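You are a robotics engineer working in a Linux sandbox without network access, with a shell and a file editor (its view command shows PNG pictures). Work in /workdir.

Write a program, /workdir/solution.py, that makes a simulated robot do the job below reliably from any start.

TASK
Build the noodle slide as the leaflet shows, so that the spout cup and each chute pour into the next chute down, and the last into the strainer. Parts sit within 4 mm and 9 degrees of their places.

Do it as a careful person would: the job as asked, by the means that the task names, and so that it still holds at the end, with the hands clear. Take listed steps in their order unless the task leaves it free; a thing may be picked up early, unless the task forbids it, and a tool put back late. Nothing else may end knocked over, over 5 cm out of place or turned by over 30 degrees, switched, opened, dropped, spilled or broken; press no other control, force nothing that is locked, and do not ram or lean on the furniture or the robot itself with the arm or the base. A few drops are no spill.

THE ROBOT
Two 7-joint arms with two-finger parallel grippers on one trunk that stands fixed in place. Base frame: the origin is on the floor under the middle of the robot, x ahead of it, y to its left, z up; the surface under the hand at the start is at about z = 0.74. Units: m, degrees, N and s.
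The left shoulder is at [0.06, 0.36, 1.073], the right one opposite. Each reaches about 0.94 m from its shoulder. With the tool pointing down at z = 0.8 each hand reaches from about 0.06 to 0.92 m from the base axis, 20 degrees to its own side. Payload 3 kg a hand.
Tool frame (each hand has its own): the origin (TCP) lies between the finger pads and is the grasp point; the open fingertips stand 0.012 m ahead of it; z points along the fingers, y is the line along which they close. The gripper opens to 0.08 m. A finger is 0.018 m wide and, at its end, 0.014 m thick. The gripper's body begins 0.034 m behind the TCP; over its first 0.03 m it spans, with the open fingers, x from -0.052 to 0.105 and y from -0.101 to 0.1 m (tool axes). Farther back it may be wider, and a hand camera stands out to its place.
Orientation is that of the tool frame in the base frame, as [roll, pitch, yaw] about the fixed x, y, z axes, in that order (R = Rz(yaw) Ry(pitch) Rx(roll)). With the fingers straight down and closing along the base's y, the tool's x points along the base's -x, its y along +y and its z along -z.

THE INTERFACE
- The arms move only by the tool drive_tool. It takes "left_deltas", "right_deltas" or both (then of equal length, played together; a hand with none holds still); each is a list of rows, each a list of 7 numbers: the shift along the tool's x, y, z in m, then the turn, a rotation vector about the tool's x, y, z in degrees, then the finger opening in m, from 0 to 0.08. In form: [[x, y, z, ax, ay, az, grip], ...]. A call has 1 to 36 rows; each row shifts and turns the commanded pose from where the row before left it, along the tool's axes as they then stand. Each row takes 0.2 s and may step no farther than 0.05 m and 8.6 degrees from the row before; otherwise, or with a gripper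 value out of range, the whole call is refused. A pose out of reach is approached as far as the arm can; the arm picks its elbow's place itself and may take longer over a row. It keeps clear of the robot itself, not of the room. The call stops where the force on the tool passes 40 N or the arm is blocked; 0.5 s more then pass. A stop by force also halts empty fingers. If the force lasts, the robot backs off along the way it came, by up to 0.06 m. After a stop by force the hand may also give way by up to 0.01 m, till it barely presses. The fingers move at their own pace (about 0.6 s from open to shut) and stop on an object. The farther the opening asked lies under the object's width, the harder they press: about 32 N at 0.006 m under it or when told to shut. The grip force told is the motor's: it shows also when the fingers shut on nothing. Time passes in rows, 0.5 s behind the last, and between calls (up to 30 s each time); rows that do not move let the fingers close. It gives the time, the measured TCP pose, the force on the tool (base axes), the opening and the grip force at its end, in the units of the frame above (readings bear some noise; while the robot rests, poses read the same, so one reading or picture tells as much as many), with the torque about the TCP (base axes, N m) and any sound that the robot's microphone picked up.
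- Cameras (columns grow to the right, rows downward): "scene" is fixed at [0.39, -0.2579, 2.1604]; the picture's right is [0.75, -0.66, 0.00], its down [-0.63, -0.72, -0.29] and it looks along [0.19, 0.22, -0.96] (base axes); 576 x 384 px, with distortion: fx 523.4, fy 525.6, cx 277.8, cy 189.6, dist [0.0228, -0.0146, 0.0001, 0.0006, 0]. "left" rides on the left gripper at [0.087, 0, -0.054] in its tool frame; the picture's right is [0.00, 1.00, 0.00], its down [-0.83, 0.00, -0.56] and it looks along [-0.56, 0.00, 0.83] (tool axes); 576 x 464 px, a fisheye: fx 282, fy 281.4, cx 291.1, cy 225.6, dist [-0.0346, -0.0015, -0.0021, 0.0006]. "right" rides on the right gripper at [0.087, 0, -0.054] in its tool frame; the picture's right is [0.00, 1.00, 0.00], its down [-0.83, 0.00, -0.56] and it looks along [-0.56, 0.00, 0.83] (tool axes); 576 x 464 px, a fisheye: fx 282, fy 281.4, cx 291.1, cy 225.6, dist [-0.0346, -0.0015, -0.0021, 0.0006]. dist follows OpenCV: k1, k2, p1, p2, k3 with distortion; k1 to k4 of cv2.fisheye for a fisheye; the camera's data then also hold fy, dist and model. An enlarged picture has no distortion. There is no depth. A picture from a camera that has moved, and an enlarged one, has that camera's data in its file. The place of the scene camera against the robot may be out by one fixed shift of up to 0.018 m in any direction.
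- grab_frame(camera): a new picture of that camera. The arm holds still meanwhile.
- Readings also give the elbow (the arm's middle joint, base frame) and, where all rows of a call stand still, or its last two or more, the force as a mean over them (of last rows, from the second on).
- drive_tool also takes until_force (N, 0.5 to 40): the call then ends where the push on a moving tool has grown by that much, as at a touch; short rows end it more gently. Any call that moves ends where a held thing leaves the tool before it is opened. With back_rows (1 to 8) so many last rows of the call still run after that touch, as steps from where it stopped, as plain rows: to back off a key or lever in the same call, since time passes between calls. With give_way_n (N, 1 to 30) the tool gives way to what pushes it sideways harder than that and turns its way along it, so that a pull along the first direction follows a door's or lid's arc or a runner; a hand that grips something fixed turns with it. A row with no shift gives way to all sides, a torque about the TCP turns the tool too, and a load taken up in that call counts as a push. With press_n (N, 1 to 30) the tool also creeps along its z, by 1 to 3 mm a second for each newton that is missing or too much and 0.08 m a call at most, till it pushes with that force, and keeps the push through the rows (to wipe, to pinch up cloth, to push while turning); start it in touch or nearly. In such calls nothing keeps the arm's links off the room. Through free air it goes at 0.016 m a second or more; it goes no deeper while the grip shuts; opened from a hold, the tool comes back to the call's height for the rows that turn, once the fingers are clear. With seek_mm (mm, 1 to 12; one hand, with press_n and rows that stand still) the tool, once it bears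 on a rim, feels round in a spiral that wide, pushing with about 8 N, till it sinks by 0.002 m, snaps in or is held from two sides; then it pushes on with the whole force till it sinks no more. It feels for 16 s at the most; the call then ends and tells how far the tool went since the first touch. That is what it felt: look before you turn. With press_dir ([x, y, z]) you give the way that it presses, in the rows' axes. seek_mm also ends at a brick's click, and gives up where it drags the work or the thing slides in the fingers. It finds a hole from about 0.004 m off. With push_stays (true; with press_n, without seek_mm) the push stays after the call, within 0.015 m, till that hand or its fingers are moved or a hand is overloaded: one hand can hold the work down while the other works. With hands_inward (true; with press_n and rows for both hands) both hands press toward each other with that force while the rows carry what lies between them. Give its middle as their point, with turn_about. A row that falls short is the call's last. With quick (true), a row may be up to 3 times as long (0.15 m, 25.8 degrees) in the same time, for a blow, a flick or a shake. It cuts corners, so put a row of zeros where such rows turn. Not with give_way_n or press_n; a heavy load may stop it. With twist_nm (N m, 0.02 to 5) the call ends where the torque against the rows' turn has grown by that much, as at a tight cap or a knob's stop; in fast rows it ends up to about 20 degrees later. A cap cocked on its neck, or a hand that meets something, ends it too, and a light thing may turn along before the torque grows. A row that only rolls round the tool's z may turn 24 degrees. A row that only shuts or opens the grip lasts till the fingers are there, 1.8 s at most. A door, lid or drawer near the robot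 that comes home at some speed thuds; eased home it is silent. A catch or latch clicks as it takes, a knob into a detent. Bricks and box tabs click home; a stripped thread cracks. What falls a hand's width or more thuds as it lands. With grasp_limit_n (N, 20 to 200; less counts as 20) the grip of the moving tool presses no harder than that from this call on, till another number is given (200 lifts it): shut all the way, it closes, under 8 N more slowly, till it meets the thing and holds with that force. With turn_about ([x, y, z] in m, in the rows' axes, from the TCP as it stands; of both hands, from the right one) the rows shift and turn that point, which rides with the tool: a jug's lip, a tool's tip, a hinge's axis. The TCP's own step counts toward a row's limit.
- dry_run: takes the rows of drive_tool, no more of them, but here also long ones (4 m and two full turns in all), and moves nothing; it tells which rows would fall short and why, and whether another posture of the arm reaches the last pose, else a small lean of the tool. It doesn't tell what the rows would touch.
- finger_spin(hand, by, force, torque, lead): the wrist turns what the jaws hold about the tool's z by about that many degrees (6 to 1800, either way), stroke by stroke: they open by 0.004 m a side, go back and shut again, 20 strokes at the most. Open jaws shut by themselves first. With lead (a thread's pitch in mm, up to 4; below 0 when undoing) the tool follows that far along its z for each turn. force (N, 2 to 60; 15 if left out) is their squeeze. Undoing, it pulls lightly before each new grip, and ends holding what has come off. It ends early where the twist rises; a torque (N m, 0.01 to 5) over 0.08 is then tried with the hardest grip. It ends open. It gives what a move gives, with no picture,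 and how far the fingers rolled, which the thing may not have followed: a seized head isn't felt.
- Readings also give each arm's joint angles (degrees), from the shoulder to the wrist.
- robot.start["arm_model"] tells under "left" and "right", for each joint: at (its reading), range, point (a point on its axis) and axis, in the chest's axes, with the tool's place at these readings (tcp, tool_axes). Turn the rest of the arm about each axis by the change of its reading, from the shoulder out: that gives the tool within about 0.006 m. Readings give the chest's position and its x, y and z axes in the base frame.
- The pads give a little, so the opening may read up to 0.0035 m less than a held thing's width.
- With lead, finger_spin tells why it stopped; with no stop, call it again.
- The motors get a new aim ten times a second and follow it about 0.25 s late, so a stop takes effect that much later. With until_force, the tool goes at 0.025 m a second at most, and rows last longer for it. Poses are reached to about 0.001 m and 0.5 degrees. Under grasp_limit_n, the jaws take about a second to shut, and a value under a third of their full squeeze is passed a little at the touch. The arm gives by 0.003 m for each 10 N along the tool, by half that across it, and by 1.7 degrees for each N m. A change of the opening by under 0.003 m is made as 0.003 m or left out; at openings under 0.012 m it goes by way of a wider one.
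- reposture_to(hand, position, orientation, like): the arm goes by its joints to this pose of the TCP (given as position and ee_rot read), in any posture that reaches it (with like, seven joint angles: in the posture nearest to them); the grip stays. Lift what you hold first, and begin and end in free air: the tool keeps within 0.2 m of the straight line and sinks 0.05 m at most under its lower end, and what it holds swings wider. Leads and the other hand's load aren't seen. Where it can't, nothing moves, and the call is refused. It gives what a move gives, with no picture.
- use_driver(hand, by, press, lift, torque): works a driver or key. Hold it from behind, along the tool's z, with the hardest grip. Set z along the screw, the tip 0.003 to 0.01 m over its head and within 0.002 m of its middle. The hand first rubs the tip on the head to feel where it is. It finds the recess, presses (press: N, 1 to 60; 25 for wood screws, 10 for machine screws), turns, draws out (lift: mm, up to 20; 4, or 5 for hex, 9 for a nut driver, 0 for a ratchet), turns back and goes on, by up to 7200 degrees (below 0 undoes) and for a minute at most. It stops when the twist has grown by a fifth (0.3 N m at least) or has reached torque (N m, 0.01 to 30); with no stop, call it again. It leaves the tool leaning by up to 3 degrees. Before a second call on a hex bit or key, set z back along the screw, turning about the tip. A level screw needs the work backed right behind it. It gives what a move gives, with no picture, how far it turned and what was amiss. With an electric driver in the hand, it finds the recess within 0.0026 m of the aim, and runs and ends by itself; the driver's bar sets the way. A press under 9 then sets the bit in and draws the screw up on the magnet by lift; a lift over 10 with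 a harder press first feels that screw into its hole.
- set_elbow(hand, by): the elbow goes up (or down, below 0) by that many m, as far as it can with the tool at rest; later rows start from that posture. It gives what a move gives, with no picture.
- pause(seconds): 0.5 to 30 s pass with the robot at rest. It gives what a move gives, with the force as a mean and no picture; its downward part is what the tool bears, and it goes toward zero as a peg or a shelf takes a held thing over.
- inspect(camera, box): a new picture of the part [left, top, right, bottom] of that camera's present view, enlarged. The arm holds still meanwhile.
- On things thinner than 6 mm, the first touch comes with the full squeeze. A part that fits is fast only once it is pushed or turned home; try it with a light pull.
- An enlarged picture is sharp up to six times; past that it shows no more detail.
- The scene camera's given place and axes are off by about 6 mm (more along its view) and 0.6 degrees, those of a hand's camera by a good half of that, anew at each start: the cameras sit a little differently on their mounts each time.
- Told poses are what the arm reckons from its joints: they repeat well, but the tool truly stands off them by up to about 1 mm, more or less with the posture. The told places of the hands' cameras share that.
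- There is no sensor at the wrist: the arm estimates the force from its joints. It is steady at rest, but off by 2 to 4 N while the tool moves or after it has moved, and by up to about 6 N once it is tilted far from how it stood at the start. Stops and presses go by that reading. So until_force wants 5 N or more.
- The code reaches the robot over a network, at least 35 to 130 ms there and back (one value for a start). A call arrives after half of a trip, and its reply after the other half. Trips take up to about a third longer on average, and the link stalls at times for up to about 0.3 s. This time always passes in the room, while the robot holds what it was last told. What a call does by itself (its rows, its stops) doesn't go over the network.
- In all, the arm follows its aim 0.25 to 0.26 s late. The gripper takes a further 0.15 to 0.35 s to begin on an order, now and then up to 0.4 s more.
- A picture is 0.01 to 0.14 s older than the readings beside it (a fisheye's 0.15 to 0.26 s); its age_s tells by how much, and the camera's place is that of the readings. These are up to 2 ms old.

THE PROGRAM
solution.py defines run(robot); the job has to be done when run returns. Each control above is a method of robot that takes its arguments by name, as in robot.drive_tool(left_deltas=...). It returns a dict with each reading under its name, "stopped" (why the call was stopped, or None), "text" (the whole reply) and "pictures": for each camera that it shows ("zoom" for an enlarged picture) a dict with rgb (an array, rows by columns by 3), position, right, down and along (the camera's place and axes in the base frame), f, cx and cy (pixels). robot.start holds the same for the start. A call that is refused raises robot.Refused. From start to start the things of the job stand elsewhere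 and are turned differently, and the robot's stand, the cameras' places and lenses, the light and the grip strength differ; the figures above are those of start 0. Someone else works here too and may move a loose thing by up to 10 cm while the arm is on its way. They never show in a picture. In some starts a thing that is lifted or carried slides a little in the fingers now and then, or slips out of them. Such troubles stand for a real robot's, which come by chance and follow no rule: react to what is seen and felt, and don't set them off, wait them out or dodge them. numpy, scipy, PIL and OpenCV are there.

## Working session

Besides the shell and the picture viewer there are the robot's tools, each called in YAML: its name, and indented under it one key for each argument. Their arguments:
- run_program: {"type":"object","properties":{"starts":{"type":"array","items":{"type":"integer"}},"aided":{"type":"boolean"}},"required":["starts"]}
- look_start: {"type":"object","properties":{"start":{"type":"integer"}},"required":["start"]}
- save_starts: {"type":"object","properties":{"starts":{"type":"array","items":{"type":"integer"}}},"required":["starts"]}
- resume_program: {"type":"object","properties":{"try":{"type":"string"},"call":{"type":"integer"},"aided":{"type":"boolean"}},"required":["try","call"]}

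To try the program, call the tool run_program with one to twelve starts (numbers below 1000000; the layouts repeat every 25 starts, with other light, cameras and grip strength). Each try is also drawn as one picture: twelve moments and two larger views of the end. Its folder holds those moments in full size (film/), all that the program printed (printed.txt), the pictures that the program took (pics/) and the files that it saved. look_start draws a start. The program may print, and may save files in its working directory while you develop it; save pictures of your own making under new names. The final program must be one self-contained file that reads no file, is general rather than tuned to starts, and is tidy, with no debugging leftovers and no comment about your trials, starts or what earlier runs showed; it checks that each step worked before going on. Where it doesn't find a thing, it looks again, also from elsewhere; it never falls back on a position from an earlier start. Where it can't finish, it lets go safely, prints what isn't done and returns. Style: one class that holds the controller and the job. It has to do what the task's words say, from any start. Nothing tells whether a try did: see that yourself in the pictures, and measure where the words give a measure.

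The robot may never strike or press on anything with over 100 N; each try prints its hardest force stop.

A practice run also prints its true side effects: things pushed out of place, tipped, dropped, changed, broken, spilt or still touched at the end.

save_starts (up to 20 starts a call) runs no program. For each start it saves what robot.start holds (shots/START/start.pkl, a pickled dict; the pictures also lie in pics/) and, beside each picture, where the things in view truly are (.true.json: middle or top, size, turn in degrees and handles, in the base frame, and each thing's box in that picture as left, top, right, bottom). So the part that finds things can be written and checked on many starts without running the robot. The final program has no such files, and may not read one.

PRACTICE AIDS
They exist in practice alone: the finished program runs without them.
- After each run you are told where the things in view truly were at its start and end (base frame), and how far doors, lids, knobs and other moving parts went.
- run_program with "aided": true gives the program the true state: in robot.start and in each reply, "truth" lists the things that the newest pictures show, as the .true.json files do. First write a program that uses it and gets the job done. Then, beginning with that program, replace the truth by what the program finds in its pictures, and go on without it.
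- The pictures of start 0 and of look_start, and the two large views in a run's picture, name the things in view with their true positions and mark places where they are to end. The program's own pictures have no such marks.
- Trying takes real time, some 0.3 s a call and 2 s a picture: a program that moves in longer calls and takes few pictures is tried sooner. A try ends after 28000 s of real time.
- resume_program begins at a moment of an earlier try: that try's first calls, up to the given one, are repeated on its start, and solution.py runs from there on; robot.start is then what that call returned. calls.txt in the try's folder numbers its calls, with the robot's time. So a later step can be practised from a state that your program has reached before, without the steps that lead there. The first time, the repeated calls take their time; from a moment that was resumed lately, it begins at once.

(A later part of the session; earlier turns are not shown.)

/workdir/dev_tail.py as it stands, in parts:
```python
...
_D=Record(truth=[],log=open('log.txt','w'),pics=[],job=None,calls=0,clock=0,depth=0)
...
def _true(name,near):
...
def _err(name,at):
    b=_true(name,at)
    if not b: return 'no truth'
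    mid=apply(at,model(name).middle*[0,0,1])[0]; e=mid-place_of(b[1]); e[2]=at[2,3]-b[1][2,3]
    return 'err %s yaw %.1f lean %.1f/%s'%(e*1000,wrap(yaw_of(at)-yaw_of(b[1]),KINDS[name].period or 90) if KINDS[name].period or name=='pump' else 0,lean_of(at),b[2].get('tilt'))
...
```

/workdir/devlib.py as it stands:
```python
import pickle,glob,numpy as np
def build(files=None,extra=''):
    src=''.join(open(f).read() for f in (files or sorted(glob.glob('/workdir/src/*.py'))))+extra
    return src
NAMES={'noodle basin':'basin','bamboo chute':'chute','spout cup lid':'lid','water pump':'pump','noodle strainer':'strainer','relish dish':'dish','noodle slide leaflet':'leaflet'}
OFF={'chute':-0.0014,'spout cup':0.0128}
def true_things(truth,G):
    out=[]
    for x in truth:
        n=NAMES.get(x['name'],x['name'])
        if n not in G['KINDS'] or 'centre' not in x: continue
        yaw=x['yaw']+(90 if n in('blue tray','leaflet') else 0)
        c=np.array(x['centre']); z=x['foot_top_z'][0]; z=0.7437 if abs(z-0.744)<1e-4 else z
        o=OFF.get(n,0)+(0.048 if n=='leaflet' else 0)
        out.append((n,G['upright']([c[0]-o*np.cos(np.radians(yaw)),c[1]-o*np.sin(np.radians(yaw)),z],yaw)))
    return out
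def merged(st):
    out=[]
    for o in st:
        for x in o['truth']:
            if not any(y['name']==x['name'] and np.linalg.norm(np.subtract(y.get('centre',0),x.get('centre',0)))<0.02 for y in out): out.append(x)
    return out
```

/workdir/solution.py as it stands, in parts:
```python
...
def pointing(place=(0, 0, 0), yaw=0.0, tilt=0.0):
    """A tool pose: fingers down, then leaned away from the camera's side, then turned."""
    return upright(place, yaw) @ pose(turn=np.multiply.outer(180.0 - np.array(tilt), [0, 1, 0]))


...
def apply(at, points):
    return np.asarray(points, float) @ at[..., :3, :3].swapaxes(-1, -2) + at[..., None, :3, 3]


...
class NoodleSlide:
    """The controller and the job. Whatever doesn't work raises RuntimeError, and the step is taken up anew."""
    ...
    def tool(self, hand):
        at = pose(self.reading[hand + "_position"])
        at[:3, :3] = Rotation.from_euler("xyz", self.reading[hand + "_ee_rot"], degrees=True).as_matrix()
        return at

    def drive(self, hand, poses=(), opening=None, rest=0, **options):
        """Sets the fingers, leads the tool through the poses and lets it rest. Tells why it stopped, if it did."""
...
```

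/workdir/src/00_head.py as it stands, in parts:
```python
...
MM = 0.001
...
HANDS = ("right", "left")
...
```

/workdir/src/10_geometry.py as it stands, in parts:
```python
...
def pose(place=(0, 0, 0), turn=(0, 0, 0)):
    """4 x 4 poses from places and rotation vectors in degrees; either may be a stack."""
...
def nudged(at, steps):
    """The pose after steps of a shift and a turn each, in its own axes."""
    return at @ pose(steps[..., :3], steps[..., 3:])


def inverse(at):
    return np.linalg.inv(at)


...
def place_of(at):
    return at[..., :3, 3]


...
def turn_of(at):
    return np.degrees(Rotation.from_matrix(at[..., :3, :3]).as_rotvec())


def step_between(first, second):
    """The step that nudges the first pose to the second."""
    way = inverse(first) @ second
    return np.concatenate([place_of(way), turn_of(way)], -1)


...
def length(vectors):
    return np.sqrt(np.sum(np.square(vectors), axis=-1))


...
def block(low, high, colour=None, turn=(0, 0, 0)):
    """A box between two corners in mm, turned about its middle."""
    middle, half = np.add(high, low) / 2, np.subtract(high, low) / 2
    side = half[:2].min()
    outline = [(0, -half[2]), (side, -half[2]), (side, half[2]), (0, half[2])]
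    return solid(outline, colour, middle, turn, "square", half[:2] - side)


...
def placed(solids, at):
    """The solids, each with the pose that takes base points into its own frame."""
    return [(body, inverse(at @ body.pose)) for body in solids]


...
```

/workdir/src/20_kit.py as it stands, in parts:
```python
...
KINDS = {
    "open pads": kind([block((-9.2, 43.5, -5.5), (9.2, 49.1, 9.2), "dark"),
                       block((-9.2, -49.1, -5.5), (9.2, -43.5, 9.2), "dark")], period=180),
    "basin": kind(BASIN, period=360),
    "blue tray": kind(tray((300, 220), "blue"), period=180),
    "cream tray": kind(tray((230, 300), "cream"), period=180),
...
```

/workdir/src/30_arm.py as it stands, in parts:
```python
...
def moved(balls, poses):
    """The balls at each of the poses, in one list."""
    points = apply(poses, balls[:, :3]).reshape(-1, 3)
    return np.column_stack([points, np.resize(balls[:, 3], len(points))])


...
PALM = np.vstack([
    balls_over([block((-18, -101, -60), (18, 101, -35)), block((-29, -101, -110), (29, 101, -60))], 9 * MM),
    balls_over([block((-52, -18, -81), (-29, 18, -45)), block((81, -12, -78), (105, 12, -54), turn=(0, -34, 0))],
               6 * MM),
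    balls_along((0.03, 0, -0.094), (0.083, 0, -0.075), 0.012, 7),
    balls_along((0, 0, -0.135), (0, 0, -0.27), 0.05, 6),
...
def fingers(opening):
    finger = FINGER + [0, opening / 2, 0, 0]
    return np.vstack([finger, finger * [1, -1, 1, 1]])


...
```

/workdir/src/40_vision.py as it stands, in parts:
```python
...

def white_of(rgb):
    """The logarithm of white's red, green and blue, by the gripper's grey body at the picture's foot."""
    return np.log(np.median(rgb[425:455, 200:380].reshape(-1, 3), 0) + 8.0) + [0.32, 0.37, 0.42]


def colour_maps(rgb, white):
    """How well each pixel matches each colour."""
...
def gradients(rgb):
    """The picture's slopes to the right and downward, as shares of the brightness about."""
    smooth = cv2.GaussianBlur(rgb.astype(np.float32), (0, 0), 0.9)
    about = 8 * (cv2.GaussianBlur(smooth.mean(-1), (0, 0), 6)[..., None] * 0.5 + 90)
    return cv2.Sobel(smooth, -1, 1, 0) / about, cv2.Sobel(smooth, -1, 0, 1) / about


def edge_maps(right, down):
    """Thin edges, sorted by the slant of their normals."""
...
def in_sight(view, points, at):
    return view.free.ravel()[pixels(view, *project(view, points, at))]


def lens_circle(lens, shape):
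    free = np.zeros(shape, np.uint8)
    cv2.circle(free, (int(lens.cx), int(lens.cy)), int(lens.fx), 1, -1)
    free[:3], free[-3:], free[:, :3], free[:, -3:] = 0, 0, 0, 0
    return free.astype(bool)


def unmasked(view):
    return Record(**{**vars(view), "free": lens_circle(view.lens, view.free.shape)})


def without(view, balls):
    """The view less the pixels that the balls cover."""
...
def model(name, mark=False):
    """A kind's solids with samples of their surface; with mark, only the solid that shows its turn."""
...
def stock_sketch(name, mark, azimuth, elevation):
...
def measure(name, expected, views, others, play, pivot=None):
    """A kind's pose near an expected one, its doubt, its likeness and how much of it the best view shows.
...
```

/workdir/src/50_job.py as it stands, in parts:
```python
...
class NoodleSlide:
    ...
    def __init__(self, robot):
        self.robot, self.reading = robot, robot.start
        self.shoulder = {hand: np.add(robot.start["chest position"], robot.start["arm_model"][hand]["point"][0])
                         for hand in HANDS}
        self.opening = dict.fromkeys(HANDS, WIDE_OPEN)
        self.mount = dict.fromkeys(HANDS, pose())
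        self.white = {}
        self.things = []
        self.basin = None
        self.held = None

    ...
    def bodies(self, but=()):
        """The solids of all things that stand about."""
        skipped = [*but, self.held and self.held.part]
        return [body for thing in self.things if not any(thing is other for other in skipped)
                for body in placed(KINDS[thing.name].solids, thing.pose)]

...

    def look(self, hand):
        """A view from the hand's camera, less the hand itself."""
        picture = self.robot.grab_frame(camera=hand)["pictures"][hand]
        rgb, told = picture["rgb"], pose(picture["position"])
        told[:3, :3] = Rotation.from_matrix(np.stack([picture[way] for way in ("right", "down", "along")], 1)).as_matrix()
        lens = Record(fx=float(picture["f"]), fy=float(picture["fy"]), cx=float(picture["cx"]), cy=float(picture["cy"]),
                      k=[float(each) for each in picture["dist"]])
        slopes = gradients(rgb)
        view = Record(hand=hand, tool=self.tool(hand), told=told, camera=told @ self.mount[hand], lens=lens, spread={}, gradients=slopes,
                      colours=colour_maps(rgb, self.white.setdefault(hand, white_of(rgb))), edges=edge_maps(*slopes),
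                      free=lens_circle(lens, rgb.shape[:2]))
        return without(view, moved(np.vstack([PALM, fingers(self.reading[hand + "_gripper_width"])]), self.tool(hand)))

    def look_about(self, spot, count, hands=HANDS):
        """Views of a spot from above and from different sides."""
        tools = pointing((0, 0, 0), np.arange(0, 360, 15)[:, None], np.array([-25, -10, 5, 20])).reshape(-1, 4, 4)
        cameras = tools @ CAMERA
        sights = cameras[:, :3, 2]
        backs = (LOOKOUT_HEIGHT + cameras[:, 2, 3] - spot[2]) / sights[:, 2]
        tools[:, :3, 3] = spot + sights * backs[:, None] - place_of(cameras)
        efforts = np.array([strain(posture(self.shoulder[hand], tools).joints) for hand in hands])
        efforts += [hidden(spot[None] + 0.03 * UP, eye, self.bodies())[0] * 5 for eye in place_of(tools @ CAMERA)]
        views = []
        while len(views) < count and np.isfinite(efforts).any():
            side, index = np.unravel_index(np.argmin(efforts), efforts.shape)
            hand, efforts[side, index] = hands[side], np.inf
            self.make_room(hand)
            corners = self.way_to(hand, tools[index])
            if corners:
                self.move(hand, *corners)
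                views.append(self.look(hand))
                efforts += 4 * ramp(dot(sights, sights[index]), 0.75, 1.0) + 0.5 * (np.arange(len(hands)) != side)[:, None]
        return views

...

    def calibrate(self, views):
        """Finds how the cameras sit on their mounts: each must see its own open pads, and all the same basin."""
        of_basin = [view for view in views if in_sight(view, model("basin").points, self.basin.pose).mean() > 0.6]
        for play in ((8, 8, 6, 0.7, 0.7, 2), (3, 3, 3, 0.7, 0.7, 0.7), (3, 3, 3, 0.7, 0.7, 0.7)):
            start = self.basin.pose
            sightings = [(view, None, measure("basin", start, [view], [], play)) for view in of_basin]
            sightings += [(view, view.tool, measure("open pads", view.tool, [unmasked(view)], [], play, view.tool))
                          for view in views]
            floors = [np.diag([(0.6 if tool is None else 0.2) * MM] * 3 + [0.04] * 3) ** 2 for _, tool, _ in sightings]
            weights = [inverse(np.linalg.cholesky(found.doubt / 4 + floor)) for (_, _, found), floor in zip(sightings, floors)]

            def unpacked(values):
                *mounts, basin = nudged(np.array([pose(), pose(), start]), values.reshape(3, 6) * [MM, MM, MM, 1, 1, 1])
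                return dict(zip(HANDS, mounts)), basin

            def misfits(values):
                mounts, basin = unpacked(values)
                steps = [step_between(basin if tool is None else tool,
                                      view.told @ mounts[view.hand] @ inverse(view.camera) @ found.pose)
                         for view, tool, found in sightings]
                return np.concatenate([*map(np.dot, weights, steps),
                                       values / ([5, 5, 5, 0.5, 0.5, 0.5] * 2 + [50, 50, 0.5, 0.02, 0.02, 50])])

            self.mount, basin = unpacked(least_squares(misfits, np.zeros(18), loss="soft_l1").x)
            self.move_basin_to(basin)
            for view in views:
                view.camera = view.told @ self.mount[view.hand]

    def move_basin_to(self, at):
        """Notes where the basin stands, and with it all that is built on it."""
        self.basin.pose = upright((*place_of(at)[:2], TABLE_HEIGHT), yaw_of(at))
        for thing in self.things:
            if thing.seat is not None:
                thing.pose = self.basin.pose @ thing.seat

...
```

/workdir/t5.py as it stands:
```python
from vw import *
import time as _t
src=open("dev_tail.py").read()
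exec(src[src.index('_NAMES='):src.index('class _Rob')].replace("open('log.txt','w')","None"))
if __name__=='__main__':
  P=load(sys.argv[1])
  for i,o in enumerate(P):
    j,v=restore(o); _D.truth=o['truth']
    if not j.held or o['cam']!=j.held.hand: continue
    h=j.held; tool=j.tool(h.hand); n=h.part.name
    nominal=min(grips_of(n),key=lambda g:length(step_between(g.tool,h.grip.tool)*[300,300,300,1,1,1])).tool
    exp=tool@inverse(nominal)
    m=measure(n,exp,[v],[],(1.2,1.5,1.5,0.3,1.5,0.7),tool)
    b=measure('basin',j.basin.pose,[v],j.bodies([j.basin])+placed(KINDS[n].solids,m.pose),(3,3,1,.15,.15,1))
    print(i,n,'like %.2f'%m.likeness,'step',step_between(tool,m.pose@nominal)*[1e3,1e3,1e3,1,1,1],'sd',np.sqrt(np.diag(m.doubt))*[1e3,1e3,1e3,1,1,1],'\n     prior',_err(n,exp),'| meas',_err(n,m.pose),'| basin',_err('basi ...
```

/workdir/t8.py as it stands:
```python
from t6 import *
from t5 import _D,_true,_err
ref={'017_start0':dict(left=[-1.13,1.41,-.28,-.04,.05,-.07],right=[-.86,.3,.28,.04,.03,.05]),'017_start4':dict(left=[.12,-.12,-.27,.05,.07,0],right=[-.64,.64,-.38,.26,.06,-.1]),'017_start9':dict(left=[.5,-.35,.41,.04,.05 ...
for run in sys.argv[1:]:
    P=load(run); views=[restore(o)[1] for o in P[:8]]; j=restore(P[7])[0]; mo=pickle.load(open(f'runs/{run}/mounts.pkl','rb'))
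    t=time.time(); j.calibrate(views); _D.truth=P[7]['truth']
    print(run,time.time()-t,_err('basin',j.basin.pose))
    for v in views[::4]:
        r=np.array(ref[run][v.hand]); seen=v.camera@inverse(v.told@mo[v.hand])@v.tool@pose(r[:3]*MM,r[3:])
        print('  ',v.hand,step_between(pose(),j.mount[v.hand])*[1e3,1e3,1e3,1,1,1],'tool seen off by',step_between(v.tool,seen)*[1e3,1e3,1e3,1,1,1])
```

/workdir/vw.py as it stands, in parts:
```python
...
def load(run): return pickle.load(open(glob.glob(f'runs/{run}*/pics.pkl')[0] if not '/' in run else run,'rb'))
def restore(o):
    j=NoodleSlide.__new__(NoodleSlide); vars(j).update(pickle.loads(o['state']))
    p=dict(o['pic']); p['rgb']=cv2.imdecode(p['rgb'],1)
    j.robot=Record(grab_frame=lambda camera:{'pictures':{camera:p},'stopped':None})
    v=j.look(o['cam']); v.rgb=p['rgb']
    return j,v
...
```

```bash
cd /workdir; cat >> t8.py <<'E'
    for v in views:
        m=measure('open pads',v.tool,[unmasked(v)],[],(2,2,2,.1,.1,.5),v.tool)
        print('      ',v.hand,'%.2f'%m.likeness,step_between(v.tool,m.pose)*[1e3,1e3,1e3,1,1,1],np.sqrt(np.diag(m.doubt))*[1e3,1e3,1e3,1,1,1])
E
python3 t8.py 017_start0 017_start9
```

```text
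017_start0 2.6921443939208984 err [-0.25 -0.07  0.  ] yaw 0.1 lean 0.0/0
   right [ 2.55 -4.94 -2.35 -0.36 -0.23  0.41] tool seen off by [-0.02  0.08 -0.04  0.06 -0.1   0.05]
   left [-1.55  4.   -4.2  -0.19  0.55  0.13] tool seen off by [ 0.41 -0.71 -0.49 -0.15 -0.07 -0.17]
       right 0.30 [ 0.15  0.06  0.05  0.   -0.   -0.02] [0.86 0.1  0.51 0.09 0.1  0.25]
       right 0.30 [ 0.17 -0.12  0.01  0.    0.   -0.05] [0.89 0.12 0.52 0.09 0.1  0.24]
       right 0.33 [-0.35  0.15  0.07 -0.01  0.01  0.05] [0.89 0.12 0.53 0.09 0.1  0.25]
       right 0.34 [-0.15 -0.05 -0.02  0.01  0.   -0.17] [0.89 0.13 0.52 0.09 0.1  0.23]
       left 0.28 [ 0.36 -0.8  -0.09 -0.    0.01  0.1 ] [0.85 0.11 0.59 0.1  0.1  0.2 ]
       left 0.31 [ 0.15  0.16  0.04  0.02  0.   -0.16] [0.83 0.11 0.57 0.1  0.1  0.22]
       left 0.29 [-0.34 -0.1  -0.39 -0.   -0.    0.1 ] [0.83 0.1  0.57 0.09 0.1  0.23]
       left 0.22 [ 0.21  0.02 -0.15 -0.01  0.01  0.03] [0.83 0.1  0.57 0.09 0.1  0.22]
017_start9 2.5425989627838135 err [-0.19  0.12  0.  ] yaw -0.3 lean 0.0/0
   right [-0.33 -0.48  8.77 -0.24 -0.17  0.19] tool seen off by [ 0.38  0.13 -0.36  0.08  0.07  0.09]
   left [ 1.78  0.66 -0.08 -0.09  0.09  0.19] tool seen off by [-0.38 -1.08 -0.12 -0.12  0.01  0.1 ]
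       right 0.30 [ 0.36 -0.16 -0.22 -0.    0.   -0.05] [0.82 0.11 0.48 0.09 0.1  0.21]
       right 0.31 [ 0.27 -0.   -0.25 -0.   -0.   -0.07] [0.84 0.11 0.48 0.09 0.1  0.21]
       right 0.34 [ 0.17  0.86 -0.12  0.    0.01  0.1 ] [0.85 0.11 0.49 0.09 0.1  0.2 ]
       right 0.33 [ 0.16  0.26 -0.08  0.01  0.   -0.15] [0.83 0.1  0.48 0.09 0.1  0.21]
       left 0.33 [-0.1  -0.91 -0.15 -0.01  0.01  0.15] [0.86 0.11 0.54 0.09 0.1  0.24]
       left 0.32 [ 0.3  -0.44 -0.14 -0.01 -0.   -0.  ] [0.85 0.13 0.52 0.09 0.1  0.23]
       left 0.31 [ 0.06  0.43 -0.2  -0.    0.   -0.04] [0.85 0.11 0.53 0.09 0.1  0.22]
       left 0.26 [ 0.29 -0.39  0.21  0.    0.   -0.03] [0.85 0.12 0.53 0.09 0.1  0.22]
```

```bash
cd /workdir; python3 - <<'E'
from vw import *
P=load('017_start9')
ref={}
for i,o in enumerate(P[:30]):
    j,v=restore(o); m=inverse(v.tool)@v.told; r=ref.setdefault(v.hand,pose((0.0866,0,-0.054))@pose(turn=(0,-34.2,0))@pose(turn=(0,0,90)))
    print(i,v.hand,place_of(m)*1000,turn_of(inverse(r)@m),o['pic'].get('age_s'))
E
sed -n 1,30p runs/017_start9/calls.txt | cut -c1-200
```

```text
0 right [ 86.06  -0.31 -54.11] [ 0.06  0.06 -0.05] 0.208
1 right [ 86.02  -0.04 -53.95] [-0.05  0.03 -0.05] 0.198
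2 right [ 86.21   0.79 -53.76] [-0.11  0.04 -0.01] 0.201
3 right [ 85.85   0.24 -53.85] [-0.    0.01 -0.11] 0.209
4 left [ 87.29  -0.81 -53.11] [-0.04  0.03 -0.05] 0.188
5 left [ 87.7   -0.19 -53.2 ] [-0.01 -0.   -0.05] 0.191
6 left [ 87.46   0.51 -53.2 ] [-0.01  0.05 -0.11] 0.195
7 left [ 87.6   -0.08 -52.79] [-0.01 -0.05 -0.1 ] 0.206
8 right [ 86.41  -0.83 -53.85] [ 0.05  0.06 -0.05] 0.199
9 right [ 86.3   -0.45 -54.  ] [ 0.01  0.06 -0.1 ] 0.19
10 right [ 85.85   0.19 -53.75] [ 0.03  0.09 -0.11] 0.18
11 right [ 85.59   0.07 -53.67] [ 0.    0.04 -0.13] 0.186
12 right [ 86.33  -0.4  -53.88] [ 0.07  0.05 -0.09] 0.191
13 right [ 86.03  -0.13 -54.25] [-0.   -0.02 -0.06] 0.18
14 right [ 86.08   0.48 -54.05] [-0.06  0.01 -0.1 ] 0.182
15 right [ 86.14   0.19 -54.51] [ 0.01  0.02 -0.09] 0.202
16 left [ 86.36  -1.38 -52.95] [-0.08  0.05 -0.05] 0.198
17 left [ 85.65  -0.38 -53.3 ] [-0.1   0.08 -0.  ] 0.191
18 left [ 85.61  -0.52 -53.21] [ 0.    0.04 -0.05] 0.201
19 right [ 86.08   0.14 -54.25] [ 0.01  0.01 -0.03] 0.201
20 right [ 86.64   0.43 -54.11] [-0.01  0.05 -0.11] 0.181
21 right [ 86.39   0.63 -54.18] [-0.05 -0.   -0.05] 0.179
22 left [ 87.56  -0.2  -53.15] [-0.02 -0.07 -0.1 ] 0.2
23 left [ 86.38  -1.21 -53.28] [-0.09  0.04 -0.07] 0.195
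24 left [ 86.17  -0.9  -53.15] [-0.02  0.04 -0.06] 0.189
25 left [ 85.48   0.22 -53.31] [-0.04  0.12 -0.08] 0.187
26 left [ 86.32  -1.22 -53.35] [-0.06  0.02 -0.04] 0.208
27 left [ 86.94  -1.12 -53.06] [-0.1   0.08 -0.11] 0.205
28 left [ 87.76  -0.35 -52.96] [-0.02  0.02 -0.04] 0.195
29 left [ 85.51   0.18 -53.81] [-0.02  0.13 -0.04] 0.206
1 2.8 s drive_tool
2 5.6 s drive_tool
3 5.6 s grab_frame
4 8.5 s drive_tool
5 8.6 s grab_frame
6 11.7 s drive_tool
7 11.7 s grab_frame
8 18.0 s drive_tool
9 18.1 s grab_frame
10 21.9 s drive_tool
11 24.7 s drive_tool
12 24.7 s grab_frame
13 27.6 s drive_tool
14 27.7 s grab_frame
15 30.8 s drive_tool
16 30.8 s grab_frame
17 34.3 s drive_tool
18 34.4 s grab_frame
19 63.7 s drive_tool
20 67.9 s drive_tool
21 67.9 s grab_frame
22 71.0 s drive_tool
23 72.3 s drive_tool
24 76.0 s drive_tool
25 77.8 s drive_tool
26 77.8 s grab_frame
27 82.2 s drive_tool
28 82.2 s grab_frame
29 85.2 s drive_tool
30 87.2 s drive_tool
```

```bash
cd /workdir; cat > exp.py <<'E'

def run(robot):
    j=NoodleSlide(robot); h='right'
    def show(tag,r):
        s='%s %.2f %s'%(tag,r['clock'],np.round(np.array(r[h+'_position'])*1000,2))
        if r.get('pictures') and h in r['pictures'] and tag=='grab':
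            j.reading=r; s+=' cam %s'%np.round(apply(inverse(j.tool(h)),r['pictures'][h]['position'])[0]*1000,2)
        print(s)
    for goal in (pointing((0.6,-0.1,0.95),20,0),pointing((0.7,-0.3,0.95),-30,10),pointing((0.7,-0.3,0.92),-30,10)):
        print('goal',place_of(goal)*1000)
        j.drive(h,[goal],rest=2); show('drive',j.reading)
        for k in range(2): show('grab',robot.grab_frame(camera=h))
        for k in range(2): j.reading=robot.pause(seconds=0.5); show('pause',j.reading)
        show('grab',robot.grab_frame(camera=h))
        j.drive(h,rest=2); show('drive0',j.reading)
        show('grab',robot.grab_frame(camera=h))
    print(list(j.reading))
E
cat src/*.py exp.py > solution.py
```

```text
(no output)
```

run_program:
  starts: [9]
  aided: true

```text
start 9: the program crashed; ended at 2 s after 2 calls; force stops 0; side effects: none; picture: runs/018_start9/film.png
truly, at the start (base frame, m): noodle basin middle [0.749, 0.015, 0.756], turned -91.0 degrees; shortest pillar middle [0.739, 0.465, 0.769], turned 0.0 degrees; short pillar middle [0.683, 0.465, 0.793], turned 0.0 degrees; tall pillar middle [0.627, 0.465, 0.818], turned 0.0 degrees; tallest pillar middle [0.571, 0.465, 0.836], turned 0.0 degrees; bamboo chute middle [0.628, 0.248, 0.77], turned -1.0 degrees; bamboo chute middle [0.653, 0.32, 0.77], turned 0.0 degrees; bamboo chute middle [0.653, 0.396, 0.77], turned 0.0 degrees; spout cup middle [0.898, -0.274, 0.771], turned -55.0 degrees; spout cup lid middle [0.724, -0.311, 0.756], turned -96.0 degrees; water pump middle [0.885, -0.358, 0.768], turned -91.0 degrees; noodle strainer middle [0.757, -0.222, 0.764], turned 27.0 degrees; relish dish middle [0.577, -0.199, 0.757], turned 131.0 degrees; relish dish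 middle [0.586, -0.347, 0.757], turned 81.0 degrees; blue tray middle [0.695, -0.27, 0.747], turned -90.0 degrees; cream tray middle [0.655, 0.35, 0.747], turned 0.0 degrees
truly, at the end (base frame, m): noodle basin middle [0.749, 0.015, 0.756], turned -91.0 degrees; shortest pillar middle [0.739, 0.465, 0.769], turned 0.0 degrees; short pillar middle [0.683, 0.465, 0.793], turned 0.0 degrees; tall pillar middle [0.627, 0.465, 0.818], turned 0.0 degrees; tallest pillar middle [0.571, 0.465, 0.836], turned 0.0 degrees; bamboo chute middle [0.628, 0.248, 0.77], turned -1.0 degrees; bamboo chute middle [0.653, 0.32, 0.77], turned 0.0 degrees; bamboo chute middle [0.653, 0.396, 0.77], turned 0.0 degrees; spout cup middle [0.898, -0.274, 0.771], turned -55.0 degrees; spout cup lid middle [0.724, -0.311, 0.756], turned -96.0 degrees; water pump middle [0.885, -0.358, 0.768], turned -91.0 degrees; noodle strainer middle [0.757, -0.222, 0.764], turned 27.0 degrees; relish dish middle [0.577, -0.199, 0.757], turned 131.0 degrees; relish dish middle [0.586, -0.347, 0.757], turned 81.0 degrees; cream tray middle [0.655, 0.35, 0.747], turned 0.0 degrees; blue tray middle [0.695, -0.27, 0.747], turned -90.0 degrees
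goal [ 600. -100.  950.]
drive 1.80 [ 600.7 -100.   950. ]
Traceback (most recent call last):
  File "solution.py", line 1348, in run
    for k in range(2): show('grab',robot.grab_frame(camera=h))
                       ~~~~^^^^^^^^^^^^^^^^^^^^^^^^^^^^^^^^^^^
  File "solution.py", line 1341, in show
    s='%s %.2f %s'%(tag,r['clock'],np.round(np.array(r[h+'_position'])*1000,2))
                        ~^^^^^^^^^
KeyError: 'clock'
```

```bash
cd /workdir; cat > exp.py <<'E'

def run(robot):
    j=NoodleSlide(robot); h='right'
    def show(tag,r):
        if tag=='grab':
            p=r['pictures'][h]
            print('grab cam',np.round(np.array(p['position'])*1000,2),np.round(apply(inverse(j.tool(h)),p['position'])[0]*1000,2))
        else: print('%s %.2f %s'%(tag,r['clock'],np.round(np.array(r[h+'_position'])*1000,2)),r[h+'_ee_rot'],list(r['pictures']))
    for goal in (pointing((0.6,-0.1,0.95),20,0),pointing((0.7,-0.3,0.95),-30,10),pointing((0.7,-0.3,0.92),-30,10)):
        print('goal',place_of(goal)*1000)
        j.drive(h,[goal],rest=2); show('drive',j.reading)
        for k in range(2): show('grab',robot.grab_frame(camera=h))
        for k in range(2): j.reading=robot.pause(seconds=0.5); show('pause',j.reading)
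        show('grab',robot.grab_frame(camera=h))
        j.drive(h,rest=2); show('drive0',j.reading)
        r=robot.grab_frame(camera=h); show('grab',r)
    print(list(j.reading),list(r),list(r['pictures'][h]),r['text'])
E
cat src/*.py exp.py > solution.py
```

```text
(no output)
```

run_program:
  starts: [9]
  aided: true

```text
start 9: the program ran to its end; ended at 16 s after 24 calls; force stops 0; side effects: none; picture: runs/019_start9/film.png
truly, at the start (base frame, m): noodle basin middle [0.749, 0.015, 0.756], turned -91.0 degrees; shortest pillar middle [0.739, 0.465, 0.769], turned 0.0 degrees; short pillar middle [0.683, 0.465, 0.793], turned 0.0 degrees; tall pillar middle [0.627, 0.465, 0.818], turned 0.0 degrees; tallest pillar middle [0.571, 0.465, 0.836], turned 0.0 degrees; bamboo chute middle [0.628, 0.248, 0.77], turned -1.0 degrees; bamboo chute middle [0.653, 0.32, 0.77], turned 0.0 degrees; bamboo chute middle [0.653, 0.396, 0.77], turned 0.0 degrees; spout cup middle [0.898, -0.274, 0.771], turned -55.0 degrees; spout cup lid middle [0.724, -0.311, 0.756], turned -96.0 degrees; water pump middle [0.885, -0.358, 0.768], turned -91.0 degrees; noodle strainer middle [0.757, -0.222, 0.764], turned 27.0 degrees; relish dish middle [0.577, -0.199, 0.757], turned 131.0 degrees; relish dish middle [0.586, -0.347, 0.757], turned 81.0 degrees; blue tray middle [0.695, -0.27, 0.747], turned -90.0 degrees; cream tray middle [0.655, 0.35, 0.747], turned 0.0 degrees
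truly, at the end (base frame, m): noodle basin middle [0.749, 0.015, 0.756], turned -91.0 degrees; shortest pillar middle [0.739, 0.465, 0.769], turned 0.0 degrees; short pillar middle [0.683, 0.465, 0.793], turned 0.0 degrees; tall pillar middle [0.627, 0.465, 0.818], turned 0.0 degrees; tallest pillar middle [0.571, 0.465, 0.836], turned 0.0 degrees; bamboo chute middle [0.628, 0.248, 0.77], turned -1.0 degrees; bamboo chute middle [0.653, 0.32, 0.77], turned 0.0 degrees; bamboo chute middle [0.653, 0.396, 0.77], turned 0.0 degrees; spout cup middle [0.898, -0.274, 0.771], turned -55.0 degrees; spout cup lid middle [0.724, -0.311, 0.756], turned -96.0 degrees; water pump middle [0.885, -0.358, 0.768], turned -91.0 degrees; noodle strainer middle [0.757, -0.222, 0.764], turned 27.0 degrees; relish dish middle [0.577, -0.199, 0.757], turned 131.0 degrees; relish dish middle [0.586, -0.347, 0.757], turned 81.0 degrees; blue tray middle [0.695, -0.27, 0.747], turned -90.0 degrees; cream tray middle [0.655, 0.35, 0.747], turned 0.0 degrees
goal [ 600. -100.  950.]
drive 1.80 [ 600.7 -100.   950. ] [179.9, 0.0, -160.2] []
grab cam [ 519.6 -129.2 1003.8] [ 86.2    0.09 -53.8 ]
grab cam [ 519.5 -129.1 1003.8] [ 86.26   0.22 -53.8 ]
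pause 2.90 [ 600.6 -100.   950.1] [179.9, 0.0, -160.2] []
pause 4.00 [ 600.6 -100.   950. ] [179.9, 0.0, -160.2] []
grab cam [ 519.5 -129.1 1003.8] [ 86.16   0.19 -53.8 ]
drive0 5.00 [600.6 -99.9 950.1] [179.9, 0.0, -160.2] []
grab cam [ 519.5 -129.1 1003.8] [ 86.2    0.09 -53.7 ]
goal [ 700. -300.  950.]
drive 7.60 [ 699.9 -300.1  950.5] [-180.0, 10.2, 150.1] []
grab cam [ 618.2 -252.8  988.1] [ 86.25   0.28 -53.72]
grab cam [ 618.1 -252.8  988.1] [ 86.34   0.23 -53.74]
pause 9.00 [ 699.8 -300.   950.4] [-180.0, 10.2, 150.1] []
pause 10.00 [ 699.8 -300.   950.4] [-180.0, 10.2, 150.1] []
grab cam [ 618.1 -252.8  988.1] [ 86.19   0.19 -53.81]
drive0 11.10 [ 699.8 -300.   950.4] [-180.0, 10.2, 150.1] []
grab cam [ 618.1 -252.8  988.1] [ 86.19   0.19 -53.81]
goal [ 700. -300.  920.]
drive 12.30 [ 699.5 -299.9  919.1] [-179.8, 10.0, 150.1] []
grab cam [ 618.3 -252.6  957.4] [ 85.89   0.34 -54.04]
grab cam [ 618.2 -252.6  957.4] [ 85.98   0.29 -54.05]
pause 13.40 [ 699.5 -299.9  919.3] [-179.9, 10.0, 150.1] []
pause 14.50 [ 699.5 -299.9  919.3] [-179.9, 10.0, 150.1] []
grab cam [ 618.3 -252.6  957.5] [ 85.91   0.43 -53.94]
drive0 15.50 [ 699.5 -299.9  919.3] [-179.9, 10.0, 150.1] []
grab cam [ 618.3 -252.6  957.5] [ 85.91   0.43 -53.94]
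['stopped', 'text', 'clock', 'left_position', 'left_ee_rot', 'left_ft_force', 'left_mean force', 'left_moment', 'left_gripper_width', 'left_finger_force', 'left_joint angles', 'left_elbow', 'right_position', 'right_ee_rot', 'right_ft_force', 'right_mean force', 'right_moment', 'right_gripper_width', 'right_finger_force', 'right_joint angles', 'right_elbow', "right joints allow a turn about the tool's z of", 'chest position', 'chest axes', 'truth', 'pictures'] ['stopped', 'text', 'taken', 'truth', 'pictures'] ['position', 'right', 'down', 'along', 'f', 'cx', 'cy', 'fy', 'dist', 'model', 'age_s', 'rgb'] taken
```

```bash
cd /workdir; cat > t9.py <<'E'
from t6 import *
from t5 import _D,_true,_err
NOM=pose((0.0866,0,-0.054))@pose(turn=(0,-34.2,0))@pose(turn=(0,0,90))
for run in sys.argv[1:]:
    P=load(run); data={h:[] for h in HANDS}; mo=pickle.load(open(f'runs/{run}/mounts.pkl','rb'))
    for i,o in enumerate(P):
        j,v=restore(o); _D.truth=o['truth']; t=_true('basin',pose())
        if not t: continue
        B=t[1].copy(); B[2,3]=0.74; v.camera=v.told@mo[v.hand]
        others=[] if i<8 else j.bodies([j.basin])+(placed(KINDS[j.held.part.name].solids,j.tool(j.held.hand)@inverse(j.held.grip.tool)) if j.held else [])
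        if in_sight(v,model('basin').points,B).mean()<0.5: continue
        m=measure('basin',B,[v],others,(3,3,3,.7,.7,.7))
        if m.share>0.35: data[v.hand].append((v.told,v.tool@NOM,inverse(v.camera)@m.pose,B,m.doubt))
    for h in HANDS:
      for k in (0,1):
        def res(x):
            M=pose(x[:3]*MM,x[3:6])
            return np.concatenate([inverse(np.linalg.cholesky(d[4]+np.diag([.5*MM,.5*MM,.3*MM,.05,.05,.3])**2))@step_between(d[3],d[k]@M@d[2]) for d in data[h]])
        r=least_squares(res,np.zeros(6),loss='soft_l1'); M=pose(r.x[:3]*MM,r.x[3:])
        e=np.array([place_of(d[k]@M@d[2])-place_of(d[3]) for d in data[h]])*1000
        print(run,h,['told','tool'][k],len(data[h]),r.x,'rms %.2f'%np.sqrt(np.mean(r.fun**2)),e.mean(0),e.std(0))
E
python3 t9.py 017_start0 017_start4 017_start9
```

```text
017_start0 right told 14 [ 2.63 -4.16 -1.76 -0.23 -0.22  0.42] rms 0.59 [-0.2  -0.18 -0.15] [0.2  0.13 0.35]
017_start0 right tool 14 [ 2.47 -3.78 -1.89 -0.23 -0.26  0.47] rms 0.70 [-0.24  0.19 -0.04] [0.35 0.32 0.29]
017_start0 left told 17 [ 1.07  5.37 -3.61 -0.07  0.38  0.15] rms 0.85 [-0.39  0.66  0.69] [0.71 0.51 0.3 ]
017_start0 left tool 17 [ 0.4   4.21 -2.85 -0.07  0.39  0.17] rms 0.55 [-0.04  0.01  0.17] [0.35 0.47 0.38]
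017_start4 right told 14 [ 3.46 -0.21  1.73  0.05  0.33  0.08] rms 0.93 [-0.85  0.05  0.4 ] [0.85 0.47 0.26]
017_start4 right tool 14 [ 3.32 -0.46  1.81  0.09  0.32  0.07] rms 0.82 [-0.48  0.17  0.27] [0.53 0.43 0.29]
017_start4 left told 15 [ 3.06 -4.6   0.27 -0.04  0.48  0.11] rms 1.06 [ 0.16 -0.44  0.6 ] [0.82 0.77 0.75]
017_start4 left tool 15 [ 3.48 -5.17  0.78 -0.08  0.47  0.01] rms 1.16 [-0.27 -0.4   0.62] [0.89 0.92 0.74]
017_start9 right told 11 [-1.09 -0.48  9.77 -0.27 -0.04  0.08] rms 0.98 [0.21 0.51 0.34] [0.6  0.29 0.15]
017_start9 right tool 11 [-0.88  0.01 10.01 -0.27 -0.    0.03] rms 0.96 [-0.14  0.6   0.35] [0.46 0.28 0.22]
017_start9 left told 13 [ 2.18 -0.22 -0.6  -0.03  0.09 -0.09] rms 1.21 [-0.87 -0.18  0.32] [0.51 0.79 0.26]
017_start9 left tool 13 [ 2.05 -0.16  0.16 -0.04  0.1  -0.08] rms 0.87 [ 0.05 -0.04  0.47] [0.45 0.5  0.22]
```

```bash
cd /workdir; python3 - <<'E'
def sub(f,a,b):
    s=open(f).read(); assert s.count(a)==1,(f,a,s.count(a)); open(f,'w').write(s.replace(a,b))
J='src/50_job.py'
sub(J,'''        self.mount = dict.fromkeys(HANDS, pose())
''','''        self.mount = {hand: inverse(self.tool(hand)) @ camera_of(robot.start["pictures"][hand]) for hand in HANDS}
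''')
s=open(J).read()
a=s.index('    def look(self'); b=s.index('    def look_about')
s=s[:a]+'''    def look(self, hand):
        """A view from the hand's camera, less the hand itself."""
        picture, tool = self.robot.grab_frame(camera=hand)["pictures"][hand], self.tool(hand)
        rgb, lens, slopes = picture["rgb"], lens_of(picture), gradients(picture["rgb"])
        view = Record(hand=hand, tool=tool, camera=tool @ self.mount[hand], lens=lens, spread={}, gradients=slopes,
                      colours=colour_maps(rgb, self.white.setdefault(hand, white_of(rgb))), edges=edge_maps(*slopes),
                      free=lens_circle(lens, rgb.shape[:2]))
        return without(view, moved(np.vstack([PALM, fingers(self.reading[hand + "_gripper_width"])]), tool))

'''+s[b:]
a=s.index('    def calibrate(self'); b=s.index('    def move_basin_to')
s=s[:a]+'''    def calibrate(self, views):
        """Finds how the cameras sit on their mounts: each must see its own open pads, and all the same basin."""
        def unpacked(values):
            *mounts, basin = nudged(given, values.reshape(3, 6) * [MM, MM, MM, 1, 1, 1])
            return dict(zip(HANDS, mounts)), basin

        def misfits(values):
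            mounts, basin = unpacked(values)
            steps = [step_between(basin if name == "basin" else view.tool, view.tool @ mounts[view.hand] @ at)
                     for (name, view), at in zip(sightings, seen)]
            return np.concatenate([*map(np.dot, weights, steps),
                                   values / ([5, 5, 5, 0.5, 0.5, 0.5] * 2 + [50, 50, 0.5, 0.02, 0.02, 50])])

        given = np.array([*self.mount.values(), self.basin.pose])
        sightings = [("open pads", view) for view in views]
        sightings += [("basin", view) for view in views if in_sight(view, model("basin").points, given[2]).mean() > 0.6]
        for play in ((8, 8, 6, 0.7, 0.7, 2), (3, 3, 3, 0.7, 0.7, 0.7), (3, 3, 3, 0.7, 0.7, 0.7)):
            seen, weights = [], []
            for name, view in sightings:
                expected, scatter = (self.basin.pose, 0.6 * MM) if name == "basin" else (view.tool, 0.2 * MM)
                found = measure(name, expected, [view if name == "basin" else unmasked(view)], [], play, expected)
                seen.append(inverse(view.camera) @ found.pose)
                weights.append(inverse(np.linalg.cholesky(found.doubt / 4 + np.diag([scatter] * 3 + [0.04] * 3) ** 2)))
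            self.mount, basin = unpacked(least_squares(misfits, np.zeros(18), loss="soft_l1").x)
            self.move_basin_to(basin)
            for view in views:
                view.camera = view.tool @ self.mount[view.hand]

'''+s[b:]
open(J,'w').write(s)
sub('src/40_vision.py','''def white_of(rgb):''','''def camera_of(picture):
    at = pose(picture["position"])
    at[:3, :3] = Rotation.from_matrix(np.stack([picture[way] for way in ("right", "down", "along")], 1)).as_matrix()
    return at


def lens_of(picture):
    return Record(fx=float(picture["f"]), fy=float(picture["fy"]), cx=float(picture["cx"]), cy=float(picture["cy"]),
                  k=[float(each) for each in picture["dist"]])


def white_of(rgb):''')
E
cat > t8.py <<'E'
from t6 import *
from t5 import _D,_true,_err
for run in sys.argv[1:]:
    P=load(run); j=restore(P[7])[0]; views=[restore(o)[1] for o in P[:8]]
    for o,v in list(zip(P,views))[::4]: j.mount[v.hand]=inverse(v.tool)@camera_of(o['pic'])
    given=dict(j.mount)
    for v in views: v.camera=v.tool@j.mount[v.hand]; v.free=without(unmasked(v),moved(np.vstack([PALM,fingers(.08)]),v.tool)).free
    t=time.time(); j.calibrate(views); _D.truth=P[7]['truth']
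    print(run,time.time()-t,_err('basin',j.basin.pose),[step_between(given[h],j.mount[h])*[1e3,1e3,1e3,1,1,1] for h in HANDS])
    for v in views:
        m=measure('open pads',v.tool,[unmasked(v)],[],(2,2,2,.1,.1,.5),v.tool)
        print('      ',v.hand,'%.2f'%m.likeness,step_between(v.tool,m.pose)*[1e3,1e3,1e3,1,1,1],np.sqrt(np.diag(m.doubt))*[1e3,1e3,1e3,1,1,1])
E
python3 t8.py 017_start0 017_start9 017_start4
```

```text
017_start0 2.3634815216064453 err [-0.13 -0.52  0.  ] yaw -0.0 lean 0.0/0 [array([ 2.68, -4.71, -2.28, -0.34, -0.29,  0.46]), array([-1.4 ,  4.4 , -3.82, -0.2 ,  0.6 ,  0.21])]
       right 0.30 [ 0.    0.03 -0.    0.01 -0.   -0.02] [0.86 0.1  0.51 0.09 0.1  0.25]
       right 0.30 [ 0.02 -0.02 -0.   -0.01  0.    0.05] [0.89 0.12 0.53 0.09 0.1  0.24]
       right 0.34 [-0.09  0.03 -0.01 -0.01  0.01  0.12] [0.89 0.12 0.53 0.09 0.1  0.24]
       right 0.34 [ 0.01 -0.04  0.05  0.    0.   -0.07] [0.88 0.13 0.52 0.09 0.1  0.23]
       left 0.28 [ 0.05 -0.54 -0.11 -0.01  0.01  0.17] [0.85 0.11 0.59 0.09 0.1  0.21]
       left 0.30 [ 0.1  -0.56 -0.18  0.01  0.   -0.1 ] [0.83 0.11 0.57 0.1  0.1  0.22]
       left 0.30 [ 0.25 -0.57 -0.15 -0.01  0.    0.15] [0.84 0.1  0.57 0.09 0.1  0.22]
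       left 0.22 [ 0.23 -0.57 -0.16 -0.    0.01  0.04] [0.83 0.11 0.57 0.09 0.1  0.22]
017_start9 2.2007579803466797 err [0.03 0.13 0.  ] yaw -0.3 lean 0.0/0 [array([-0.1 , -0.34,  9.38, -0.31, -0.19,  0.21]), array([ 2.85,  0.6 ,  0.01, -0.04,  0.04,  0.16])]
       right 0.30 [ 0.02 -0.    0.03 -0.    0.   -0.04] [0.81 0.11 0.47 0.09 0.1  0.22]
       right 0.31 [ 0.04 -0.04  0.02 -0.   -0.   -0.05] [0.84 0.11 0.48 0.09 0.1  0.21]
       right 0.34 [-0.06 -0.01  0.02 -0.    0.    0.02] [0.84 0.11 0.49 0.09 0.1  0.22]
       right 0.33 [ 0.   -0.02  0.05  0.    0.   -0.05] [0.82 0.1  0.48 0.09 0.1  0.21]
       left 0.33 [-0.    0.05  0.04 -0.01  0.01  0.15] [0.86 0.11 0.54 0.09 0.1  0.24]
       left 0.32 [ 0.06 -0.02  0.03 -0.01 -0.   -0.05] [0.85 0.13 0.52 0.09 0.1  0.23]
       left 0.30 [ 0.03  0.01 -0.02 -0.01  0.    0.01] [0.85 0.11 0.52 0.09 0.1  0.23]
       left 0.25 [ 0.04 -0.01 -0.   -0.    0.    0.02] [0.85 0.12 0.53 0.09 0.1  0.22]
017_start4 2.2273590564727783 err [-0.67 -1.02  0.  ] yaw -0.5 lean 0.0/0 [array([ 3.05, -0.93,  2.05, -0.1 ,  0.1 ,  0.4 ]), array([ 3.56, -4.57,  0.74, -0.07,  0.21,  0.42])]
       right 0.31 [ 0.03 -0.09 -0.13  0.01 -0.    0.03] [0.85 0.11 0.52 0.09 0.1  0.23]
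       right 0.35 [ 0.08 -0.11 -0.1   0.01  0.   -0.07] [0.86 0.13 0.52 0.09 0.1  0.22]
       right 0.35 [ 0.05 -0.12 -0.1   0.    0.01  0.02] [0.87 0.13 0.53 0.09 0.1  0.22]
       right 0.29 [ 0.09 -0.13 -0.1   0.01 -0.   -0.09] [0.85 0.14 0.52 0.09 0.1  0.22]
       left 0.33 [-0.    0.08 -0.01 -0.01  0.    0.07] [0.89 0.13 0.5  0.09 0.1  0.24]
       left 0.33 [ 0.07 -0.01  0.01 -0.01 -0.    0.03] [0.89 0.12 0.5  0.09 0.1  0.23]
       left 0.31 [-0.    0.03 -0.02 -0.    0.    0.08] [0.88 0.12 0.5  0.09 0.1  0.23]
       left 0.34 [-0.03  0.02  0.01 -0.    0.    0.06] [0.88 0.12 0.5  0.09 0.1  0.23]
```

```bash
cd /workdir; cat > t8b.py <<'E'
import vw
from t6 import *
P=load('017_start0'); j=restore(P[7])[0]; views=[restore(o)[1] for o in P[:8]]
for o,v in list(zip(P,views))[::4]: j.mount[v.hand]=inverse(v.tool)@camera_of(o['pic'])
for v in views: v.camera=v.tool@j.mount[v.hand]; v.free=without(unmasked(v),moved(np.vstack([PALM,fingers(.08)]),v.tool)).free
m0=vw.measure
def mm(name,e,vs,*a):
    m=m0(name,e,vs,*a)
    if vs[0].hand=='left': print(name,'%.2f'%m.likeness,step_between(e,m.pose)*[1e3,1e3,1e3,1,1,1],np.sqrt(np.diag(m.doubt))*[1e3,1e3,1e3,1,1,1])
    return m
vw.measure=mm
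j.calibrate(views)
E
python3 t8b.py
```

```text
open pads 0.29 [ 2.45 -0.31  5.6   0.18  0.07 -0.14] [0.95 0.29 0.66 0.42 0.57 0.67]
open pads 0.29 [ 2.49 -0.63  5.66 -0.15  0.03 -0.87] [0.92 0.27 0.64 0.4  0.57 0.6 ]
open pads 0.29 [ 2.43 -0.42  5.57  0.14 -0.01 -0.4 ] [0.94 0.28 0.65 0.4  0.57 0.65]
open pads 0.21 [-0.36  1.77  7.36  0.91  0.12  0.31] [1.01 0.24 0.7  0.37 0.58 0.53]
basin 0.44 [-4.21 -4.14 -5.74 -0.53 -0.11 -0.64] [2.79 1.59 2.36 0.29 0.26 0.21]
basin 0.51 [ 0.16 -3.06 -4.37 -0.17 -0.52 -0.61] [0.97 2.02 2.36 0.3  0.26 0.16]
basin 0.51 [ 1.34  1.71 -5.57  0.31 -0.2  -0.76] [0.85 1.52 2.1  0.22 0.19 0.1 ]
basin 0.56 [-0.04 -2.64 -5.67  0.11 -0.4  -0.58] [0.21 0.9  2.07 0.24 0.19 0.07]
open pads 0.31 [-0.28 -0.14  0.02  0.01  0.37  0.11] [0.92 0.23 0.63 0.32 0.54 0.47]
open pads 0.30 [-0.14 -0.3   0.06 -0.1   0.08 -0.22] [0.89 0.23 0.61 0.33 0.57 0.48]
open pads 0.30 [-0.12 -0.2   0.02 -0.    0.    0.08] [0.89 0.22 0.61 0.31 0.57 0.48]
open pads 0.22 [-0.1  -0.24  0.   -0.03  0.03 -0.03] [0.89 0.22 0.62 0.32 0.56 0.49]
basin 0.45 [-0.04  0.06  0.53 -0.32  0.17 -0.02] [1.79 1.04 1.52 0.29 0.26 0.2 ]
basin 0.50 [ 0.37  0.57  0.92 -0.22 -0.16 -0.03] [0.7  1.45 1.7  0.3  0.25 0.15]
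basin 0.52 [-0.09  1.11  0.61  0.04  0.07 -0.07] [0.66 1.17 1.63 0.22 0.18 0.1 ]
basin 0.57 [ 0.05  0.69  0.58  0.14 -0.   -0.03] [0.18 0.75 1.73 0.24 0.19 0.07]
open pads 0.31 [-0.2   0.05  0.01  0.01  0.44  0.08] [0.92 0.23 0.62 0.32 0.53 0.47]
open pads 0.31 [-0.26  0.15  0.    0.22  0.06 -0.09] [0.89 0.23 0.61 0.33 0.55 0.47]
open pads 0.21 [-1.97  1.71  1.23  0.28 -0.04  0.05] [1.   0.29 0.7  0.36 0.62 0.48]
open pads 0.19 [-2.25  1.83  1.31  0.34  0.08 -0.03] [0.95 0.24 0.66 0.35 0.59 0.48]
basin 0.46 [ 0.    0.12  0.7  -0.32  0.2   0.01] [1.79 1.04 1.52 0.29 0.26 0.2 ]
basin 0.52 [ 0.28  0.35  0.83 -0.2  -0.13  0.  ] [0.7  1.46 1.7  0.3  0.25 0.16]
basin 0.53 [-0.09  0.48  0.42  0.03  0.11 -0.03] [0.65 1.17 1.63 0.22 0.18 0.1 ]
basin 0.56 [ 0.01  0.17  0.53  0.15  0.02 -0.01] [0.18 0.76 1.73 0.24 0.19 0.07]
```

```bash
cd /workdir; cat > t8c.py <<'E'
import vw
from t6 import *
V=[]
for run in ('017_start0','017_start4','017_start9'):
    P=load(run); j=restore(P[7])[0]; views=[restore(o)[1] for o in P[:8]]
    for o,v in list(zip(P,views))[::4]: j.mount[v.hand]=inverse(v.tool)@camera_of(o['pic'])
    for v in views: v.camera=v.tool@j.mount[v.hand]; v.free=without(unmasked(v),moved(np.vstack([PALM,fingers(.08)]),v.tool)).free
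    j.calibrate(views)
    for v in views:
        m=measure('open pads',v.tool,[unmasked(v)],[],(.7,.7,.7,.1,.1,.1),v.tool); V.append((unmasked(v),m.pose))
for y0 in (43.5,42,41,40.3,39.5):
    KINDS['open pads'].solids[:]=[block((-9.2, y0, -5.5), (9.2, 49.1, 9.2), "dark"),block((-9.2, -49.1, -5.5), (9.2, -y0, 9.2), "dark")]
    model.cache_clear(); stock_sketch.cache_clear(); rng=np.random.default_rng(1); E=[];L=[]
    for v,at in V:
        for k in range(4):
            e=at@pose(rng.normal(size=3)*3.5*MM,rng.normal(size=3)*.3); m=measure('open pads',e,[v],[],(8,8,6,.7,.7,2),e)
            E.append(step_between(at,m.pose)[:3]*1000); L.append(m.likeness)
    E=np.array(E); ok=length(E)<1.2; print(y0,'bad',(~ok).sum(),len(ok),E[ok].mean(0),E[ok].std(0),np.mean(L))
E
python3 t8c.py
```

```text
43.5 bad 36 96 [ 0.08 -0.02 -0.04] [0.28 0.12 0.1 ] 0.2920640732727733
42 bad 26 96 [ 0.04 -0.02 -0.08] [0.23 0.15 0.12] 0.2990964265999832
41 bad 2 96 [-0.23  0.09  0.01] [0.3  0.32 0.12] 0.35669661192236085
40.3 bad 1 96 [ 0.12  0.01 -0.11] [0.28 0.16 0.12] 0.3900960037772651
39.5 bad 2 96 [ 0.13 -0.16 -0.1 ] [0.3  0.25 0.13] 0.3453520185280006
```

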